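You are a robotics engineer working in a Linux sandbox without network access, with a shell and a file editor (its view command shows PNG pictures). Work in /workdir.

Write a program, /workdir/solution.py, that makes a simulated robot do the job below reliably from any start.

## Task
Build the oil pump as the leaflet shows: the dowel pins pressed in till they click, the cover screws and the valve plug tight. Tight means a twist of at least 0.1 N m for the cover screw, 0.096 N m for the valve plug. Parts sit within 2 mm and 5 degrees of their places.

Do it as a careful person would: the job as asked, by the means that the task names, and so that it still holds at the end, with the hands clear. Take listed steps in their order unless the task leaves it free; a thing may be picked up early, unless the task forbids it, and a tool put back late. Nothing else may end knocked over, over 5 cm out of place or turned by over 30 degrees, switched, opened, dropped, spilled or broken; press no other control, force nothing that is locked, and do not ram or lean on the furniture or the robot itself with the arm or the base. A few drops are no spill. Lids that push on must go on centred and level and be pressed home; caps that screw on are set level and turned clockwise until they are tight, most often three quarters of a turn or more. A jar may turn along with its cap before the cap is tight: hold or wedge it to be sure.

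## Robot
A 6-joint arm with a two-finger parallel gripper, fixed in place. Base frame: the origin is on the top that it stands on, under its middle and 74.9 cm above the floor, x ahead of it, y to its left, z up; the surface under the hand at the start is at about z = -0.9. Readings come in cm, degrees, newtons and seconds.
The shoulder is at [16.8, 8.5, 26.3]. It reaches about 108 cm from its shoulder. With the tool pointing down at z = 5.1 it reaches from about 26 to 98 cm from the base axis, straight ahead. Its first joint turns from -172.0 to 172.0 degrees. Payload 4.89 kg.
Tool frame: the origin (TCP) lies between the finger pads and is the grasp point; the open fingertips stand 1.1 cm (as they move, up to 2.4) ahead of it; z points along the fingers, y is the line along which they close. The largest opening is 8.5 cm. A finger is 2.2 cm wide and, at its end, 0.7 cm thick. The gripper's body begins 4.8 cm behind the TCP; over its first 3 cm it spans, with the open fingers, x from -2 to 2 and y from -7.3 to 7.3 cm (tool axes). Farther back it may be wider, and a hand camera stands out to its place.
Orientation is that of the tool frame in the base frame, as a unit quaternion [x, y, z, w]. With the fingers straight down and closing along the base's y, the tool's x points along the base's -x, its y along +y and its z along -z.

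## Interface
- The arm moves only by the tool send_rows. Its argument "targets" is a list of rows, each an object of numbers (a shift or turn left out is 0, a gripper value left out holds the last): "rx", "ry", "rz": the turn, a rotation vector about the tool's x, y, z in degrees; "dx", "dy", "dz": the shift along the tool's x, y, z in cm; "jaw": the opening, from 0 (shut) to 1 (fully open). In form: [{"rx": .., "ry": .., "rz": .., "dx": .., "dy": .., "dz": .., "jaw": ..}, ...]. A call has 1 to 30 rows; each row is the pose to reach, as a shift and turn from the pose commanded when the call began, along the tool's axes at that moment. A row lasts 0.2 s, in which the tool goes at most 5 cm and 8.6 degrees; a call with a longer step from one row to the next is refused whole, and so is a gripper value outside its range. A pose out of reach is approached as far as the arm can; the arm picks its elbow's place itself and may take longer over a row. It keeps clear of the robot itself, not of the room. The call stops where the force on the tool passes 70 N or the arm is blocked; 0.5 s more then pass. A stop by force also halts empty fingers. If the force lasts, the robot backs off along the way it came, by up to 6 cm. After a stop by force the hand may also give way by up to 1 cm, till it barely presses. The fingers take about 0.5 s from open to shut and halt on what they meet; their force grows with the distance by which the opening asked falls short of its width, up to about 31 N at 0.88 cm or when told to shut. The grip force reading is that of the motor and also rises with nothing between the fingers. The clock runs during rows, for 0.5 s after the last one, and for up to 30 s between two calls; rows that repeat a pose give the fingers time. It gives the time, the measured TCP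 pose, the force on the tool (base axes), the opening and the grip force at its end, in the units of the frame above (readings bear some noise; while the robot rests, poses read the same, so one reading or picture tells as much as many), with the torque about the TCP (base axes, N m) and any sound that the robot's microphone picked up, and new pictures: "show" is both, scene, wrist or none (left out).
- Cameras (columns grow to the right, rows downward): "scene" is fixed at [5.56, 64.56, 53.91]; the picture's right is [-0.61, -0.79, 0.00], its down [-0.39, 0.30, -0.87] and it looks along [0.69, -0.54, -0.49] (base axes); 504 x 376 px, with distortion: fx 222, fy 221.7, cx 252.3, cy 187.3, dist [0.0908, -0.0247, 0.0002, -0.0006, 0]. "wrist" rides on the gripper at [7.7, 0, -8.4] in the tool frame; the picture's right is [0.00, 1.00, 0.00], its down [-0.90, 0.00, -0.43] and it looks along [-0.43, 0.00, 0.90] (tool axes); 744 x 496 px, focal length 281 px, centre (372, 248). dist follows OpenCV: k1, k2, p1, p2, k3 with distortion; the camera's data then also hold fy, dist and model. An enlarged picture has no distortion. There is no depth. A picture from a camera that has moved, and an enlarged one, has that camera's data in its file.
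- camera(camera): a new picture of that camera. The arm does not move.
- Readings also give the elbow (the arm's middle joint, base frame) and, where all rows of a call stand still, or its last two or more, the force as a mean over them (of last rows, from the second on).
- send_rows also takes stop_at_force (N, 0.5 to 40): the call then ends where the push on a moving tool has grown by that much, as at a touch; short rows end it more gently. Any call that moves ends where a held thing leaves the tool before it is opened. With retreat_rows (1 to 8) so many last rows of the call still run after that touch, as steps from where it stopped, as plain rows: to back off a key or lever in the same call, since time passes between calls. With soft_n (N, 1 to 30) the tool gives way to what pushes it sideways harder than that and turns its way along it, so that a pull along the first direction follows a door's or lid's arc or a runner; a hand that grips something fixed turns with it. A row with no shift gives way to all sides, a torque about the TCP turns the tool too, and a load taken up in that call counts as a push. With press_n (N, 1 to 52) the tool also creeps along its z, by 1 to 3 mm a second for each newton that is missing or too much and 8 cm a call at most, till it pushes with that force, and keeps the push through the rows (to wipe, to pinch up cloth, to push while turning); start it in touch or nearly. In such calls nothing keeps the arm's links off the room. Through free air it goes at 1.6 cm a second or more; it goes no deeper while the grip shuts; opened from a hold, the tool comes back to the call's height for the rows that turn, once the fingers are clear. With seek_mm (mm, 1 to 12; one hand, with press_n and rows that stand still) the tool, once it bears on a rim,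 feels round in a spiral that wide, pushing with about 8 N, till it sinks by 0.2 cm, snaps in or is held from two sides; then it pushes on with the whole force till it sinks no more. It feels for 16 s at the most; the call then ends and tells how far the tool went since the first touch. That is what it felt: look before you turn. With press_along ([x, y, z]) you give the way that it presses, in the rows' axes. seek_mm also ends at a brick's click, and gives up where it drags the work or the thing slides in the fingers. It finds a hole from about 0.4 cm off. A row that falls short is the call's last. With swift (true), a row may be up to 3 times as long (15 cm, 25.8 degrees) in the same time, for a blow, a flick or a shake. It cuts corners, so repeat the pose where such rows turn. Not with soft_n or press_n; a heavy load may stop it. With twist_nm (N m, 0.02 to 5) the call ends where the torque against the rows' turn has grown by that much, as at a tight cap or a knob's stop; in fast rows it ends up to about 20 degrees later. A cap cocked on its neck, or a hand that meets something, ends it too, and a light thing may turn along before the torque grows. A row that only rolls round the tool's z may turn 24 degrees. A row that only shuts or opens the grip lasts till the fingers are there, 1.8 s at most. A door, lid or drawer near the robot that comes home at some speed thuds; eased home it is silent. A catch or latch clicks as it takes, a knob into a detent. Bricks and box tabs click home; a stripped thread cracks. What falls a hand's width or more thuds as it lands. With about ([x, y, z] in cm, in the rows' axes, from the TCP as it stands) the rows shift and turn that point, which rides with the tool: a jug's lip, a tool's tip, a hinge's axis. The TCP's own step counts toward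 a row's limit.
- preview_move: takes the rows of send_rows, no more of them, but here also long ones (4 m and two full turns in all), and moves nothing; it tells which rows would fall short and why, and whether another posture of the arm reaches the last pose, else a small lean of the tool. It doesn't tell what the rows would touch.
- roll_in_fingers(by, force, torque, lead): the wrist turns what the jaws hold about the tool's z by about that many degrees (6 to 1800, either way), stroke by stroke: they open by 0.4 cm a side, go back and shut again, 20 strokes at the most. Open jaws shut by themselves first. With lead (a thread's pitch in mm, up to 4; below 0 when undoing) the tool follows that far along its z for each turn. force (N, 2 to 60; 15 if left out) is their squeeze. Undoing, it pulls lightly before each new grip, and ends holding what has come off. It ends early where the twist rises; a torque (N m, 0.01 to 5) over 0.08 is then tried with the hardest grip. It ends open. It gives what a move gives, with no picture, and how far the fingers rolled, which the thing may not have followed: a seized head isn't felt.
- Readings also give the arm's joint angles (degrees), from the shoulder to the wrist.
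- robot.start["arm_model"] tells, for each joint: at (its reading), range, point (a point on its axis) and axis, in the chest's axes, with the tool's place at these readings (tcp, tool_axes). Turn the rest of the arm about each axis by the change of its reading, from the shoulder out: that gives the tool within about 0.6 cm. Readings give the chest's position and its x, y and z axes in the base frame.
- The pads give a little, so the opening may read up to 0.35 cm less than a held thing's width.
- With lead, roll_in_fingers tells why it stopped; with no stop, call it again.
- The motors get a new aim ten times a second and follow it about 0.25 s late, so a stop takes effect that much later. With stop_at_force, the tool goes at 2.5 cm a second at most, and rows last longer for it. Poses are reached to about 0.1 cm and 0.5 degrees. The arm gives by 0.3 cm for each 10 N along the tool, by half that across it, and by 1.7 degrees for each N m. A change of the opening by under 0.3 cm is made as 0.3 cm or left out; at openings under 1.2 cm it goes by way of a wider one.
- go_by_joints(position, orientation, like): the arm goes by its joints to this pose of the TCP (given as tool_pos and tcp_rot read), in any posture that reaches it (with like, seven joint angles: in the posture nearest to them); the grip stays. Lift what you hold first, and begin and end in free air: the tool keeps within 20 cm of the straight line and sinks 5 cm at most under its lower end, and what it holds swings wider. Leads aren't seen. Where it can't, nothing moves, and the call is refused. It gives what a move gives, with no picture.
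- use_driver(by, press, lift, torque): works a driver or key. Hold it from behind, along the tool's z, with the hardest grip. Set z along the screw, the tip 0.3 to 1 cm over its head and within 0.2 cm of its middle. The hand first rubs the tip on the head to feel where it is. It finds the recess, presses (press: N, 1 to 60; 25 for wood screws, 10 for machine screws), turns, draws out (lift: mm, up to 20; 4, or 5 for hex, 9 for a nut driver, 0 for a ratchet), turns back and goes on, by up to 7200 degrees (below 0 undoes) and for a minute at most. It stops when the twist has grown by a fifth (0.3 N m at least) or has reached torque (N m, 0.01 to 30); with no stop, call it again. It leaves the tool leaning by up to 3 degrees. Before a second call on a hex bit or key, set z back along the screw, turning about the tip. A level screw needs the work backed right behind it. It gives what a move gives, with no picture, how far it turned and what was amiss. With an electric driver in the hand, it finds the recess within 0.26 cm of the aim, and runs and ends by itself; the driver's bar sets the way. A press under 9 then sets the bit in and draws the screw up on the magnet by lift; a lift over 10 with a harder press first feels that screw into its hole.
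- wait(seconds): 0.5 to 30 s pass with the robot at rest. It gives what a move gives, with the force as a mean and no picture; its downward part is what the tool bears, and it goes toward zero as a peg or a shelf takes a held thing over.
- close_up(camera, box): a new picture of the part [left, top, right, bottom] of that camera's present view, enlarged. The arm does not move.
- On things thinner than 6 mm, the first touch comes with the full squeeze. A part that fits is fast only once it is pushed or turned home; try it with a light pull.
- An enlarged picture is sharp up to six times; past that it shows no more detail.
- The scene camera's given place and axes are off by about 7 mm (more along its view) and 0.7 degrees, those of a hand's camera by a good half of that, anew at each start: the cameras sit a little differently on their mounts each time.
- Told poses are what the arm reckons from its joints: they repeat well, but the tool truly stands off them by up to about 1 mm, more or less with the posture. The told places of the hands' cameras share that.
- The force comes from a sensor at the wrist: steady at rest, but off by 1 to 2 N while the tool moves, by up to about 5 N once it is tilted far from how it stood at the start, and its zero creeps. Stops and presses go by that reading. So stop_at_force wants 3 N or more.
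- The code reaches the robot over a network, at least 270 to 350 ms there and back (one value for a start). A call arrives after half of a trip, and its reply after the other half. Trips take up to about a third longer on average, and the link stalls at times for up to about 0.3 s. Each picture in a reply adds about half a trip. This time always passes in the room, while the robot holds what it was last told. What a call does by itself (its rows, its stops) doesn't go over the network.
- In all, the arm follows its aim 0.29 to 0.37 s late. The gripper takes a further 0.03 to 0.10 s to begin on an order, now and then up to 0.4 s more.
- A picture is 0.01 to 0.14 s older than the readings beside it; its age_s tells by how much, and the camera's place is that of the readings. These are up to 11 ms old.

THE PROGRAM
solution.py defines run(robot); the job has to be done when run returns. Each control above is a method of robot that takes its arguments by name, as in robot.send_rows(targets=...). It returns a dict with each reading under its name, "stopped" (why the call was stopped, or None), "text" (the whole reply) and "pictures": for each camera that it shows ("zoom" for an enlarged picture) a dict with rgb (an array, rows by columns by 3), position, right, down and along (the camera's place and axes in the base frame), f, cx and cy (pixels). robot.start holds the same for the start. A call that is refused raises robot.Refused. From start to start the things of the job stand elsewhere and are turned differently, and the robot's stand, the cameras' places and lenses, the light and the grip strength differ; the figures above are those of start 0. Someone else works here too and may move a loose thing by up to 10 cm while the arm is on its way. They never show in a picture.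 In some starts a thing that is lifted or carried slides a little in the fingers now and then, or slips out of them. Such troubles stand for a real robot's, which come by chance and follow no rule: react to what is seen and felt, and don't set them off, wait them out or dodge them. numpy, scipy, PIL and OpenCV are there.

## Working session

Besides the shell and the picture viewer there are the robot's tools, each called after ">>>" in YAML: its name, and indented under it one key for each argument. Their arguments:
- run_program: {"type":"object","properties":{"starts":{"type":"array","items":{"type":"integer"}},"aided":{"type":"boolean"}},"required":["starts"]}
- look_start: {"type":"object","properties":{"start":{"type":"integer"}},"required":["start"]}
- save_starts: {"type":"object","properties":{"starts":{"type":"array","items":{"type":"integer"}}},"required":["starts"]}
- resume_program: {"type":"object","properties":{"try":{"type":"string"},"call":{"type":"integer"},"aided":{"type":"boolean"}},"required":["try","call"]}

Start 0 reads:
time: 0.0
tool_pos: [39.21, -20.52, 34.0]
tcp_rot: [0.0, 1.0, 0.0, 0.0]
ft_force: [0.0, 0.0, 0.0]
wrist_torque: [0.0, 0.0, 0.0]
opening: 8.53
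finger_force: 0.0
joint angles: [-51.8, -15.7, 0.0, 119.0, 103.3, 90.0, -51.8]
elbow: [-0.51, 9.49, 67.2]
chest position: [0.02, -0.02, 26.3]
chest axes: [[1.0, 0.0, 0.0], [0.0, 1.0, 0.0], [0.0, 0.0, 1.0]]
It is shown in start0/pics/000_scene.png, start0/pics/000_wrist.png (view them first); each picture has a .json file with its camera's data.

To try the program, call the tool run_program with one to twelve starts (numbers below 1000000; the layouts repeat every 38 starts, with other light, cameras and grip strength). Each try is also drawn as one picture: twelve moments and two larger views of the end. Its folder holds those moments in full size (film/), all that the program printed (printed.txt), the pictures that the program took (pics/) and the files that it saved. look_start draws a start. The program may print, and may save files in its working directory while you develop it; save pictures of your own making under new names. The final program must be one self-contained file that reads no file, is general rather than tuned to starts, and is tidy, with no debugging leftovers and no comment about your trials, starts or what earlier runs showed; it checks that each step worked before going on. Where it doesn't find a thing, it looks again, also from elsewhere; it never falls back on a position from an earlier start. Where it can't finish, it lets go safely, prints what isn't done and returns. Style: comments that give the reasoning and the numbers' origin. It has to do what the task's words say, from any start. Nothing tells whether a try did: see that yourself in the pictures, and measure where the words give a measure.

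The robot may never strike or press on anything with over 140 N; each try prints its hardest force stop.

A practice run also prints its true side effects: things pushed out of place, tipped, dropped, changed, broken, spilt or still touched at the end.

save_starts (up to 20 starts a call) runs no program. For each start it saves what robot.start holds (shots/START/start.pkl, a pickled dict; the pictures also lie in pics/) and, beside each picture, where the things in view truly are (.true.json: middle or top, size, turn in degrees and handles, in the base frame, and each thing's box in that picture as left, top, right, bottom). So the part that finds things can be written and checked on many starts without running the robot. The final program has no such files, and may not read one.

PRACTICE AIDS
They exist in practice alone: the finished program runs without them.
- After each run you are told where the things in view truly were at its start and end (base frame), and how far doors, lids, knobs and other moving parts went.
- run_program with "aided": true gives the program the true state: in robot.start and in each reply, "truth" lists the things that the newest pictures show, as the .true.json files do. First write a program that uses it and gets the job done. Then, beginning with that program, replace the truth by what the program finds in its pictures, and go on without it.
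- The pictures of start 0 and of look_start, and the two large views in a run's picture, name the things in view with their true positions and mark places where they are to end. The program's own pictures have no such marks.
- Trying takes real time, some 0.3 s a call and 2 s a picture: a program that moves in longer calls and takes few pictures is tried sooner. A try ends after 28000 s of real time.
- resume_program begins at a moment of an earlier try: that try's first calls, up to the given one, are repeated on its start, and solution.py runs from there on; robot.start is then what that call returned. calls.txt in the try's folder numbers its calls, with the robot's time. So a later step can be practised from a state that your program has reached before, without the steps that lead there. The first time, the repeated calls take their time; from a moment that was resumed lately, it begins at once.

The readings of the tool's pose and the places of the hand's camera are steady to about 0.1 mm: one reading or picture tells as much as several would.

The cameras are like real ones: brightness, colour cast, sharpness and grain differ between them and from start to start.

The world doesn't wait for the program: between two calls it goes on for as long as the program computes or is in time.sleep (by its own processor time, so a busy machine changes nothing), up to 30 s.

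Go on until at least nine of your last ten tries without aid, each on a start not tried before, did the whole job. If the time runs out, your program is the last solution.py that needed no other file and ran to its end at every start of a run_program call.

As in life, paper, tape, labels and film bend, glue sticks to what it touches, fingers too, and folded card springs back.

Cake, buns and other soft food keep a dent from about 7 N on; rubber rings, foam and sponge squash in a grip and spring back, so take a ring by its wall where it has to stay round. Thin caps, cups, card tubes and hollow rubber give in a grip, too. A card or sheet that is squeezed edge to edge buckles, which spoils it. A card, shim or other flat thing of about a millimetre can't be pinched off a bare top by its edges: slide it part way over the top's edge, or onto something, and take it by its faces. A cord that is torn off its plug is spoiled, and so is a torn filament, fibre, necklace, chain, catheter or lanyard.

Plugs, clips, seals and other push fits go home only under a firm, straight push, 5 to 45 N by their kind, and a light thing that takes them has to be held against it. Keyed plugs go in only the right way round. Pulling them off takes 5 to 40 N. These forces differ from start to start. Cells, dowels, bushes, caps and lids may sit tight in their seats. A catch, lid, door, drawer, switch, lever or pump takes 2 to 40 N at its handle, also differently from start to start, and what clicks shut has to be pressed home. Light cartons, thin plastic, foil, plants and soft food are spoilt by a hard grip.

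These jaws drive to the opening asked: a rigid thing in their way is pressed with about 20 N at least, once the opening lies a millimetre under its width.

```bash
cd /workdir; ls -laR . | head -50; cat start0/pics/*.json; nproc; python3 -V; python3 -c "import cv2,scipy,numpy;print(cv2.__version__,scipy.__version__,numpy.__version__)"
```

```text
.:
total 16
drwxr-xr-x  4 agent agent 4096 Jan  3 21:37 .
drwxr-xr-x 22 root  root  4096 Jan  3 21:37 ..
drwxr-xr-x  2 agent agent 4096 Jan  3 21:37 pics
drwxr-xr-x  3 agent agent 4096 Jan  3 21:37 start0

./pics:
total 8
drwxr-xr-x 2 agent agent 4096 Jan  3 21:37 .
drwxr-xr-x 4 agent agent 4096 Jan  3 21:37 ..

./start0:
total 12
drwxr-xr-x 3 agent agent 4096 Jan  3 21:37 .
drwxr-xr-x 4 agent agent 4096 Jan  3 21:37 ..
drwxr-xr-x 2 agent agent 4096 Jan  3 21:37 pics

./start0/pics:
total 804
drwxr-xr-x 2 agent agent   4096 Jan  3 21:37 .
drwxr-xr-x 3 agent agent   4096 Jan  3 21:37 ..
-rw-r--r-- 1 agent agent    274 Jan  1  1970 000_scene.json
-rw-r--r-- 1 agent agent 234905 Jan  1  1970 000_scene.png
-rw-r--r-- 1 agent agent    191 Jan  1  1970 000_wrist.json
-rw-r--r-- 1 agent agent 569190 Jan  1  1970 000_wrist.png
{"position": [5.56, 64.56, 53.91], "right": [-0.6141, -0.7893, 0.0], "down": [-0.3866, 0.3008, -0.8718], "along": [0.6881, -0.5354, -0.4898], "f": 222.0, "cx": 252.3, "cy": 187.3, "fy": 221.7, "dist": [0.0908, -0.0247, 0.0002, -0.0006, 0], "model": "radial", "age_s": 0.042}{"position": [31.47, -20.57, 42.47], "right": [-0.0012, 1.0, 0.001], "down": [0.9028, 0.0007, 0.4302], "along": [0.4302, 0.0014, -0.9028], "f": 281.2, "cx": 372.0, "cy": 248.0, "age_s": 0.05}2
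Python 3.13.15
4.12.0 1.16.1 2.3.5
```

View /workdir/start0/pics/000_scene.png

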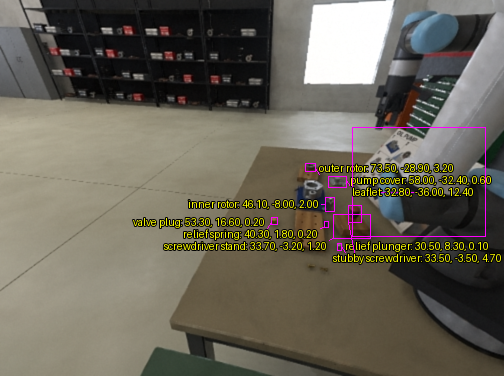

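View /workdir/start0/pics/000_wrist.png

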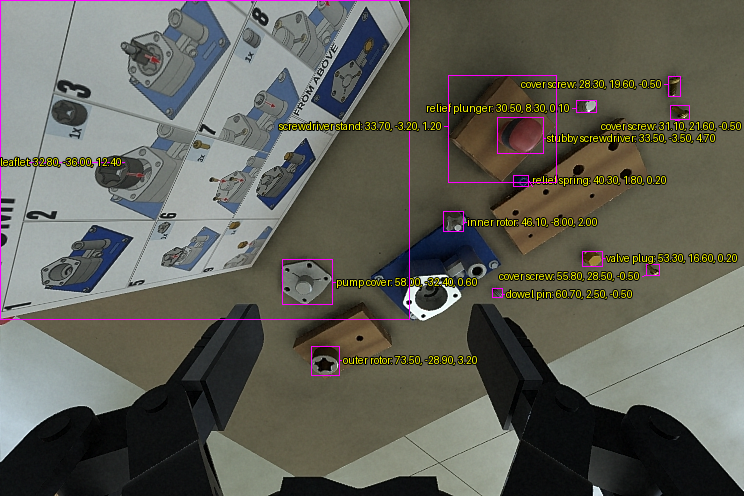

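>>> save_starts:
  starts: [0,1,2,3,4,5,6,7,8,9,10,11,12,13,14,15,16,17,18,19]

```text
shots/0: start.pkl, pics/000_scene.true.json, pics/000_wrist.true.json
shots/1: start.pkl, pics/000_scene.true.json, pics/000_wrist.true.json
shots/2: start.pkl, pics/000_scene.true.json, pics/000_wrist.true.json
shots/3: start.pkl, pics/000_scene.true.json, pics/000_wrist.true.json
shots/4: start.pkl, pics/000_scene.true.json, pics/000_wrist.true.json
shots/5: start.pkl, pics/000_scene.true.json, pics/000_wrist.true.json
shots/6: start.pkl, pics/000_scene.true.json, pics/000_wrist.true.json
shots/7: start.pkl, pics/000_scene.true.json, pics/000_wrist.true.json
shots/8: start.pkl, pics/000_scene.true.json, pics/000_wrist.true.json
shots/9: start.pkl, pics/000_scene.true.json, pics/000_wrist.true.json
shots/10: start.pkl, pics/000_scene.true.json, pics/000_wrist.true.json
shots/11: start.pkl, pics/000_scene.true.json, pics/000_wrist.true.json
shots/12: start.pkl, pics/000_scene.true.json, pics/000_wrist.true.json
shots/13: start.pkl, pics/000_scene.true.json, pics/000_wrist.true.json
shots/14: start.pkl, pics/000_scene.true.json, pics/000_wrist.true.json
shots/15: start.pkl, pics/000_scene.true.json, pics/000_wrist.true.json
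shots/16: start.pkl, pics/000_scene.true.json, pics/000_wrist.true.json
shots/17: start.pkl, pics/000_scene.true.json, pics/000_wrist.true.json
shots/18: start.pkl, pics/000_scene.true.json, pics/000_wrist.true.json
shots/19: start.pkl, pics/000_scene.true.json, pics/000_wrist.true.json
```

```bash
cd /workdir; ls -R shots | head -30; cat shots/0/pics/*.true.json
```

```text
shots:
0
1
10
11
12
13
14
15
16
17
18
19
2
3
4
5
6
7
8
9

shots/0:
pics
start.pkl

shots/0/pics:
000_scene.json
000_scene.png
000_scene.true.json
{"time_s": 0.0, "things": [{"name": "outer rotor", "centre": [73.5, -28.9, 3.2], "size": [5.0, 4.9, 2.3], "yaw": 143.0, "tilt": 0, "foot_top_z": [2.0, 4.3], "box": [305, 163, 315, 171]}, {"name": "inner rotor", "centre": [46.1, -8.0, 2.0], "size": [2.4, 2.4, 5.7], "yaw": -86.0, "tilt": 0, "foot_top_z": [-0.9, 4.8], "box": [325, 197, 334, 211]}, {"name": "pump cover", "centre": [58.0, -32.4, 0.6], "size": [8.4, 8.2, 2.9], "yaw": 138.0, "tilt": 0, "foot_top_z": [-0.9, 2.0], "box": [328, 176, 346, 187]}, {"name": "relief plunger", "centre": [30.5, 8.3, 0.1], "size": [1.4, 1.4, 2.0], "yaw": -161.0, "tilt": 0, "foot_top_z": [-0.9, 1.1], "box": [337, 243, 341, 250]}, {"name": "relief spring", "centre": [40.3, 1.8, 0.2], "size": [1.2, 1.2, 2.1], "yaw": 131.0, "tilt": 0, "foot_top_z": [-0.9, 1.2], "box": [324, 221, 328, 227]}, {"name": "dowel pin", "centre": [60.7, 2.5, -0.5], "size": [0.8, 0.8, 2.2], "yaw": -45.0, "tilt": 90, "foot_top_z": [-0.9, -0.1]}, {"name": "cover screw", "centre": [55.8, 28.5, -0.5], "size": [1.1, 1.1, 2.2], "yaw": 174.0, "tilt": 80, "foot_top_z": [-1.3, 0.3]}, {"name": "cover screw", "centre": [31.1, 21.6, -0.5], "size": [1.1, 1.1, 2.2], "yaw": -179.0, "tilt": 80, "foot_top_z": [-1.3, 0.3]}, {"name": "cover screw", "centre": [28.3, 19.6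, -0.5], "size": [1.1, 1.1, 2.2], "yaw": 87.0, "tilt": 80, "foot_top_z": [-1.3, 0.3]}, {"name": "valve plug", "centre": [53.3, 16.6, 0.2], "size": [2.3, 2.3, 2.1], "yaw": -84.0, "tilt": 0, "foot_top_z": [-0.9, 1.2], "box": [271, 217, 277, 224]}, {"name": "leaflet", "centre": [32.8, -36.0, 12.4], "size": [42.0, 19.3, 26.5], "yaw": 143.0, "tilt": 0, "foot_top_z": [-0.9, 25.6], "box": [352, 127, 485, 236]}, {"name": "stubby screwdriver", "centre": [33.5, -3.5, 4.7], "size": [9.5, 3.6, 3.3], "yaw": -123.0, "tilt": 83, "foot_top_z": [-0.2, 9.7], "handles": [[33.7, -3.2, 7.3]], "box": [348, 205, 361, 222]}, {"name": "screwdriver stand", "centre": [33.7, -3.2, 1.2], "size": [9.0, 9.0, 4.2], "yaw": 142.0, "tilt": 0, "foot_top_z": [-0.9, 3.3], "box": [333, 214, 370, 238]}]}{"time_s": 0.0, "things": [{"name": "outer rotor", "centre": [73.5, -28.9, 3.2], "size": [5.0, 4.9, 2.3], "yaw": 143.0, "tilt": 0, "foot_top_z": [2.0, 4.3], "box": [311, 346, 339, 375]}, {"name": "inner rotor", "centre": [46.1, -8.0, 2.0], "size": [2.4, 2.4, 5.7], "yaw": -86.0, "tilt": 0, "foot_top_z": [-0.9, 4.8], "box": [443, 211, 463, 231]}, {"name": "pump cover", "centre": [58.0, -32.4, 0.6], "size": [8.4, 8.2, 2.9], "yaw": 138.0, "tilt": 0, "foot_top_z": [-0.9, 2.0], "box": [282, 259, 332, 304]}, {"name": "relief plunger", "centre": [30.5, 8.3, 0.1], "size": [1.4, 1.4, 2.0], "yaw": -161.0, "tilt": 0, "foot_top_z": [-0.9, 1.1], "box": [576, 100, 596, 112]}, {"name": "relief spring", "centre": [40.3, 1.8, 0.2], "size": [1.2, 1.2, 2.1], "yaw": 131.0, "tilt": 0, "foot_top_z": [-0.9, 1.2], "box": [513, 175, 528, 186]}, {"name": "dowel pin", "centre": [60.7, 2.5, -0.5], "size": [0.8, 0.8, 2.2], "yaw": -45.0, "tilt": 90, "foot_top_z": [-0.9, -0.1], "box": [492, 288, 502, 297]}, {"name": "cover screw", "centre": [55.8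, 28.5, -0.5], "size": [1.1, 1.1, 2.2], "yaw": 174.0, "tilt": 80, "foot_top_z": [-1.3, 0.3], "box": [646, 264, 659, 275]}, {"name": "cover screw", "centre": [31.1, 21.6, -0.5], "size": [1.1, 1.1, 2.2], "yaw": -179.0, "tilt": 80, "foot_top_z": [-1.3, 0.3], "box": [670, 105, 689, 119]}, {"name": "cover screw", "centre": [28.3, 19.6, -0.5], "size": [1.1, 1.1, 2.2], "yaw": 87.0, "tilt": 80, "foot_top_z": [-1.3, 0.3], "box": [668, 76, 680, 96]}, {"name": "valve plug", "centre": [53.3, 16.6, 0.2], "size": [2.3, 2.3, 2.1], "yaw": -84.0, "tilt": 0, "foot_top_z": [-0.9, 1.2], "box": [582, 251, 602, 266]}, {"name": "leaflet", "centre": [32.8, -36.0, 12.4], "size": [42.0, 19.3, 26.5], "yaw": 143.0, "tilt": 0, "foot_top_z": [-0.9, 25.6], "box": [0, 0, 409, 319]}, {"name": "stubby screwdriver", "centre": [33.5, -3.5, 4.7], "size": [9.5, 3.6, 3.3], "yaw": -123.0, "tilt": 83, "foot_top_z": [-0.2, 9.7], "handles": [[33.7, -3.2, 7.3]], "box": [497, 117, 543, 153]}, {"name": "screwdriver stand", "centre": [33.7, -3.2, 1.2], "size": [9.0, 9.0, 4.2], "yaw": 142.0, "tilt": 0, "foot_top_z": [-0.9, 3.3], "box": [448, 75, 556, 182]}]}
```

>>> save_starts:
  starts: [20,21,22,23,24,25,26,27,28,29,30,31,32,33,34,35,36,37]

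```text
shots/20: start.pkl, pics/000_scene.true.json, pics/000_wrist.true.json
shots/21: start.pkl, pics/000_scene.true.json, pics/000_wrist.true.json
shots/22: start.pkl, pics/000_scene.true.json, pics/000_wrist.true.json
shots/23: start.pkl, pics/000_scene.true.json, pics/000_wrist.true.json
shots/24: start.pkl, pics/000_scene.true.json, pics/000_wrist.true.json
shots/25: start.pkl, pics/000_scene.true.json, pics/000_wrist.true.json
shots/26: start.pkl, pics/000_scene.true.json, pics/000_wrist.true.json
shots/27: start.pkl, pics/000_scene.true.json, pics/000_wrist.true.json
shots/28: start.pkl, pics/000_scene.true.json, pics/000_wrist.true.json
shots/29: start.pkl, pics/000_scene.true.json, pics/000_wrist.true.json
shots/30: start.pkl, pics/000_scene.true.json, pics/000_wrist.true.json
shots/31: start.pkl, pics/000_scene.true.json, pics/000_wrist.true.json
shots/32: start.pkl, pics/000_scene.true.json, pics/000_wrist.true.json
shots/33: start.pkl, pics/000_scene.true.json, pics/000_wrist.true.json
shots/34: start.pkl, pics/000_scene.true.json, pics/000_wrist.true.json
shots/35: start.pkl, pics/000_scene.true.json, pics/000_wrist.true.json
shots/36: start.pkl, pics/000_scene.true.json, pics/000_wrist.true.json
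shots/37: start.pkl, pics/000_scene.true.json, pics/000_wrist.true.json
```

```bash
cd /workdir; python3 -c "
import pickle,json
s=pickle.load(open('shots/0/start.pkl','rb'))
for k,v in s.items():
    if k=='pictures':
        for c,p in v.items(): print(c,{a:(b if a!='rgb' else b.shape) for a,b in p.items()})
    else: print(k,repr(v))
for i in range(1,8):
    s=pickle.load(open(f'shots/{i}/start.pkl','rb'))
    print('---',i,s['tool_pos'],s['tcp_rot'],s['pictures']['scene']['position'],s['pictures']['wrist']['position'],s['pictures']['wrist']['f'])
    seen=set()
    for c in ('scene','wrist'):
        for t in json.load(open(f'shots/{i}/pics/000_{c}.true.json'))['things']:
            k=(t['name'],tuple(t['centre']))
            if k in seen: continue
            seen.add(k); print(t['name'],t['centre'],t['size'],t['yaw'],t['tilt'],t['foot_top_z'])
"
python3 -c "
from PIL import Image
W=Image.new('RGB',(744*2,496*3))
for k,i in enumerate(range(1,7)):
    W.paste(Image.open(f'/workdir/shots/{i}/pics/000_wrist.png'),((k%2)*744,(k//2)*496))
W.save('/workdir/pics/m1.png')
"
```

```text
stopped None
text 'time: 0.0\ntool_pos: [39.21, -20.52, 34.0]\ntcp_rot: [0.0, 1.0, 0.0, 0.0]\nft_force: [0.0, 0.0, 0.0]\nwrist_torque: [0.0, 0.0, 0.0]\nopening: 8.53\nfinger_force: 0.0\njoint angles: [-51.8, -15.7, 0.0, 119.0, 103.3, 90.0, -51.8]\nelbow: [-0.51, 9.49, 67.2]\nchest position: [0.02, -0.02, 26.3]\nchest axes: [[1.0, 0.0, 0.0], [0.0, 1.0, 0.0], [0.0, 0.0, 1.0]]'
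time 0.0
tool_pos [39.21, -20.52, 34.0]
tcp_rot [0.0, 1.0, 0.0, 0.0]
ft_force [0.0, 0.0, 0.0]
wrist_torque [0.0, 0.0, 0.0]
opening 8.53
finger_force 0.0
joint angles [-51.8, -15.7, 0.0, 119.0, 103.3, 90.0, -51.8]
elbow [-0.51, 9.49, 67.2]
chest position [0.02, -0.02, 26.3]
chest axes [[1.0, 0.0, 0.0], [0.0, 1.0, 0.0], [0.0, 0.0, 1.0]]
scene {'position': array([ 5.56, 64.56, 53.91]), 'right': array([-0.6141, -0.7893,  0.    ]), 'down': array([-0.3866,  0.3008, -0.8718]), 'along': array([ 0.6881, -0.5354, -0.4898]), 'f': 222.0, 'cx': 252.3, 'cy': 187.3, 'fy': 221.7, 'dist': array([ 0.0908, -0.0247,  0.0002, -0.0006,  0.    ]), 'model': 'radial', 'age_s': 0.042, 'rgb': (376, 504, 3)}
wrist {'position': array([ 31.47, -20.57,  42.47]), 'right': array([-0.0012,  1.    ,  0.001 ]), 'down': array([9.028e-01, 7.000e-04, 4.302e-01]), 'along': array([ 0.4302,  0.0014, -0.9028]), 'f': 281.2, 'cx': 372.0, 'cy': 248.0, 'age_s': 0.05, 'rgb': (496, 744, 3)}
arm_model {'at': [-51.82, -15.67, 0.0, 118.99, 103.32, 89.98, -51.82], 'range': [[-170.0, 170.0], [-95.0, 112.0], [0.0, 0.0], [2.0, 164.0], [-66.0, 273.0], [-170.0, 170.0], [-175.0, 175.0]], 'point': [[6.0, 0.0, 0.0], [16.85, 8.53, 0.0], [16.85, 8.53, 0.0], [-0.55, 9.46, 40.92], [23.03, -20.53, 31.9], [33.02, -12.67, 31.9], [39.2, -20.53, 21.9]], 'axis': [[0.0, 0.0, 1.0], [0.786, 0.6182, 0.0], [0.0, 0.0, 0.0], [0.786, 0.6182, 0.0], [-0.786, -0.6182, 0.0], [-0.6182, 0.786, -0.0001], [0.0003, 0.0002, -1.0]], 'slides': [False, False, False, False, False, False, False], 'tcp': [39.21, -20.53, 7.69], 'tool_axes': [[-1.0, -0.0001, -0.0003], [-0.0001, 1.0, 0.0002], [0.0003, 0.0002, -1.0]]}
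--- 1 [50.97, 26.83, 26.59] [0.0, 1.0, 0.0, 0.0] [ 22.22 -49.42  53.88] [43.25 26.8  35.05] 281.2
outer rotor [81.2, -27.8, 3.3] [5.0, 4.9, 2.3] 161.0 0 [2.1, 4.4]
inner rotor [51.0, -21.8, 2.1] [2.4, 2.4, 5.7] -93.0 0 [-0.8, 4.9]
pump cover [67.2, -39.0, 0.7] [8.4, 8.2, 2.9] -143.0 0 [-0.8, 2.1]
relief plunger [32.6, -4.0, 0.2] [1.4, 1.4, 2.0] 143.0 0 [-0.8, 1.2]
relief spring [44.2, -18.4, 0.3] [1.2, 1.2, 2.1] -158.0 0 [-0.8, 1.3]
dowel pin [33.3, 1.0, -0.4] [0.8, 0.8, 2.2] 140.0 90 [-0.8, 0.0]
dowel pin [47.8, 24.9, -0.4] [0.8, 0.8, 2.2] 95.0 90 [-0.8, 0.0]
cover screw [58.8, 3.7, -0.4] [1.1, 1.1, 2.2] 138.0 80 [-1.2, 0.4]
valve plug [62.7, 19.0, 0.3] [2.3, 2.3, 2.1] -118.0 0 [-0.8, 1.3]
screw block [44.9, 7.9, 0.1] [20.0, 10.0, 1.7] 132.0 0 [-0.8, 0.9]
stubby screwdriver [39.7, -9.0, 4.8] [9.5, 3.6, 3.3] -124.0 83 [-0.1, 9.8]
screwdriver stand [39.9, -8.7, 1.3] [9.0, 9.0, 4.2] 141.0 0 [-0.8, 3.4]
--- 2 [50.51, -38.31, 26.42] [0.0, 1.0, 0.0, 0.0] [40.15 49.45 69.98] [ 42.78 -38.36  34.86] 281.2
outer rotor [32.3, -25.1, 3.4] [5.0, 4.9, 2.3] 33.0 0 [2.3, 4.6]
inner rotor [58.5, 3.5, 2.2] [2.4, 2.4, 5.7] 35.0 0 [-0.6, 5.1]
pump cover [39.8, -7.7, 0.8] [8.4, 8.2, 2.9] -112.0 0 [-0.6, 2.3]
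relief plunger [62.8, -28.0, 0.4] [1.4, 1.4, 2.0] -37.0 0 [-0.6, 1.4]
relief spring [62.9, -23.3, 0.4] [1.2, 1.2, 2.1] -93.0 0 [-0.6, 1.5]
dowel pin [69.2, -25.8, -0.2] [0.8, 0.8, 2.2] -69.0 90 [-0.6, 0.2]
dowel pin [90.2, -22.2, -0.2] [0.8, 0.8, 2.2] -133.0 90 [-0.6, 0.2]
cover screw [78.3, -0.8, -0.2] [1.1, 1.1, 2.2] -36.0 80 [-1.1, 0.6]
cover screw [57.0, -23.2, -0.2] [1.1, 1.1, 2.2] 138.0 80 [-1.1, 0.6]
valve plug [95.4, -8.9, 0.4] [2.3, 2.3, 2.1] -81.0 0 [-0.6, 1.5]
rotor block [36.1, -24.2, 0.8] [16.0, 10.0, 2.9] 13.0 0 [-0.6, 2.3]
--- 3 [43.0, -42.4, 34.05] [-0.001, 1.0, -0.001, 0.0] [22.42 49.5  69.76] [ 35.24 -42.45  42.52] 281.2
outer rotor [38.9, -10.0, 3.1] [5.0, 4.9, 2.3] -26.0 0 [1.9, 4.3]
inner rotor [47.4, -8.2, 1.9] [2.4, 2.4, 5.7] -45.0 0 [-1.0, 4.8]
pump cover [57.6, -12.0, 0.5] [8.4, 8.2, 2.9] 38.0 0 [-1.0, 1.9]
relief plunger [43.5, -36.1, 0.0] [1.4, 1.4, 2.0] -63.0 0 [-1.0, 1.0]
relief spring [83.5, -46.5, 0.1] [1.2, 1.2, 2.1] 103.0 0 [-1.0, 1.1]
dowel pin [82.0, -42.5, -0.6] [0.8, 0.8, 2.2] 19.0 90 [-1.0, -0.2]
cover screw [64.6, -54.7, -0.6] [1.1, 1.1, 2.2] 126.0 80 [-1.4, 0.3]
cover screw [61.8, -64.9, -0.6] [1.1, 1.1, 2.2] -133.0 80 [-1.4, 0.3]
cover screw [54.2, -39.2, -0.6] [1.1, 1.1, 2.2] -94.0 80 [-1.4, 0.3]
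valve plug [65.7, -50.6, 0.1] [2.3, 2.3, 2.1] -117.0 0 [-1.0, 1.1]
screw block [70.0, -43.8, -0.1] [20.0, 10.0, 1.7] -48.0 0 [-1.0, 0.7]
rotor block [41.5, -12.7, 0.5] [16.0, 10.0, 2.9] -46.0 0 [-1.0, 1.9]
--- 4 [45.8, 17.26, 32.72] [0.0, 1.0, 0.0, 0.001] [307.07 -31.2  129.97] [38.08 17.21 41.19] 281.2
outer rotor [75.2, -23.2, 3.4] [5.0, 4.9, 2.3] 165.0 0 [2.2, 4.6]
pump cover [65.6, -41.8, 0.8] [8.4, 8.2, 2.9] 166.0 0 [-0.7, 2.2]
relief plunger [58.0, 0.5, 1.1] [1.4, 1.4, 2.0] 114.0 0 [0.1, 2.1]
relief spring [35.1, 6.3, 0.4] [1.2, 1.2, 2.1] 114.0 0 [-0.7, 1.4]
dowel pin [66.6, 10.7, -0.3] [0.8, 0.8, 2.2] 175.0 90 [-0.7, 0.1]
cover screw [51.6, -13.9, -0.3] [1.1, 1.1, 2.2] 175.0 80 [-1.1, 0.6]
cover screw [48.6, -15.7, -0.3] [1.1, 1.1, 2.2] 153.0 80 [-1.1, 0.6]
cover screw [62.3, 2.5, 0.1] [1.1, 1.1, 2.2] -62.0 106 [-0.8, 1.1]
valve plug [27.1, 24.1, 0.4] [2.3, 2.3, 2.1] -30.0 0 [-0.7, 1.4]
screw block [45.5, 13.0, 0.2] [20.0, 10.0, 1.7] 131.0 0 [-0.7, 1.0]
stubby screwdriver [42.2, -8.2, 4.9] [9.5, 3.6, 3.3] -151.0 83 [0.0, 9.9]
screwdriver stand [42.5, -8.0, 1.4] [9.0, 9.0, 4.2] 114.0 0 [-0.7, 3.5]
--- 5 [43.5, -43.27, 26.29] [0.0, 1.0, 0.0, 0.0] [40.21 64.45 69.73] [ 35.8  -43.27  34.75] 281.2
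outer rotor [81.7, -28.4, 3.2] [5.0, 4.9, 2.3] 124.0 0 [2.0, 4.3]
inner rotor [59.6, -6.0, 1.1] [2.4, 2.4, 5.7] -154.0 90 [-0.1, 2.3]
pump cover [54.8, -28.1, 0.5] [8.4, 8.2, 2.9] 34.0 0 [-0.9, 2.0]
relief plunger [61.5, 1.3, -0.2] [1.4, 1.4, 2.0] -139.0 90 [-1.1, 0.6]
relief spring [40.1, -0.1, 0.1] [1.2, 1.2, 2.1] -167.0 0 [-0.9, 1.2]
dowel pin [70.6, 0.5, -0.5] [0.8, 0.8, 2.2] 0.0 90 [-0.9, -0.1]
cover screw [54.1, -14.4, -0.5] [1.1, 1.1, 2.2] 158.0 80 [-1.3, 0.3]
valve plug [52.2, 25.0, 0.1] [2.3, 2.3, 2.1] 89.0 0 [-0.9, 1.2]
leaflet [35.6, -33.1, 12.4] [42.0, 19.3, 26.5] 131.0 0 [-0.9, 25.6]
stubby screwdriver [44.8, -9.3, 4.7] [9.5, 3.6, 3.3] -139.0 83 [-0.2, 9.6]
screwdriver stand [45.1, -9.1, 1.2] [9.0, 9.0, 4.2] 126.0 0 [-0.9, 3.3]
--- 6 [58.76, -0.55, 27.51] [0.0, 1.0, 0.0, 0.0] [ 22.81 -64.9   69.67] [51.04 -0.57 35.97] 281.2
outer rotor [39.8, -6.1, 3.4] [5.0, 4.9, 2.3] -38.0 0 [2.2, 4.5]
inner rotor [47.7, -24.8, 2.2] [2.4, 2.4, 5.7] -53.0 0 [-0.7, 5.0]
pump cover [52.3, 6.9, 0.7] [8.4, 8.2, 2.9] -146.0 0 [-0.7, 2.2]
relief plunger [83.3, -51.0, 0.3] [1.4, 1.4, 2.0] 88.0 0 [-0.7, 1.3]
dowel pin [62.2, -18.6, 0.5] [0.8, 0.8, 2.2] -119.0 90 [0.1, 0.9]
cover screw [73.6, -13.2, -0.3] [1.1, 1.1, 2.2] 154.0 80 [-1.1, 0.5]
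cover screw [69.8, -13.3, -0.3] [1.1, 1.1, 2.2] 109.0 80 [-1.1, 0.5]
cover screw [50.1, -35.3, -0.3] [1.1, 1.1, 2.2] -86.0 80 [-1.1, 0.5]
valve plug [64.2, -52.4, 0.3] [2.3, 2.3, 2.1] 167.0 0 [-0.7, 1.4]
leaflet [81.0, 8.6, 12.6] [42.0, 19.3, 26.5] -50.0 0 [-0.7, 25.8]
rotor block [41.8, -9.3, 0.7] [16.0, 10.0, 2.9] -58.0 0 [-0.7, 2.2]
stubby screwdriver [76.6, -23.5, 4.9] [9.5, 3.6, 3.3] 53.0 83 [0.0, 9.8]
screwdriver stand [76.4, -23.8, 1.4] [9.0, 9.0, 4.2] -42.0 0 [-0.7, 3.5]
--- 7 [32.95, -32.17, 33.77] [-0.001, 1.0, -0.001, 0.0] [40.4  49.45 54.31] [ 25.22 -32.21  42.26] 281.2
outer rotor [86.0, -22.9, 3.6] [5.0, 4.9, 2.3] 174.0 0 [2.5, 4.8]
inner rotor [81.3, -36.5, 2.4] [2.4, 2.4, 5.7] 12.0 0 [-0.4, 5.3]
pump cover [63.0, -35.0, 1.0] [8.4, 8.2, 2.9] -59.0 0 [-0.4, 2.5]
relief plunger [57.2, -8.8, 1.4] [1.4, 1.4, 2.0] -53.0 0 [0.4, 2.4]
relief spring [56.9, -25.4, 0.6] [1.2, 1.2, 2.1] -8.0 0 [-0.4, 1.7]
dowel pin [72.6, 17.0, 0.0] [0.8, 0.8, 2.2] -69.0 90 [-0.4, 0.4]
dowel pin [58.4, -20.6, 0.0] [0.8, 0.8, 2.2] 102.0 90 [-0.4, 0.4]
cover screw [35.0, 21.8, 0.0] [1.1, 1.1, 2.2] 93.0 80 [-0.9, 0.8]
valve plug [54.1, -12.8, 0.6] [2.3, 2.3, 2.1] 18.0 0 [-0.4, 1.7]
leaflet [35.0, -34.0, 12.8] [42.0, 19.3, 26.5] 131.0 0 [-0.4, 26.1]
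stubby screwdriver [43.7, -9.1, 5.2] [9.5, 3.6, 3.3] -123.0 83 [0.2, 10.1]
screwdriver stand [43.9, -8.8, 1.7] [9.0, 9.0, 4.2] 142.0 0 [-0.4, 3.8]
```

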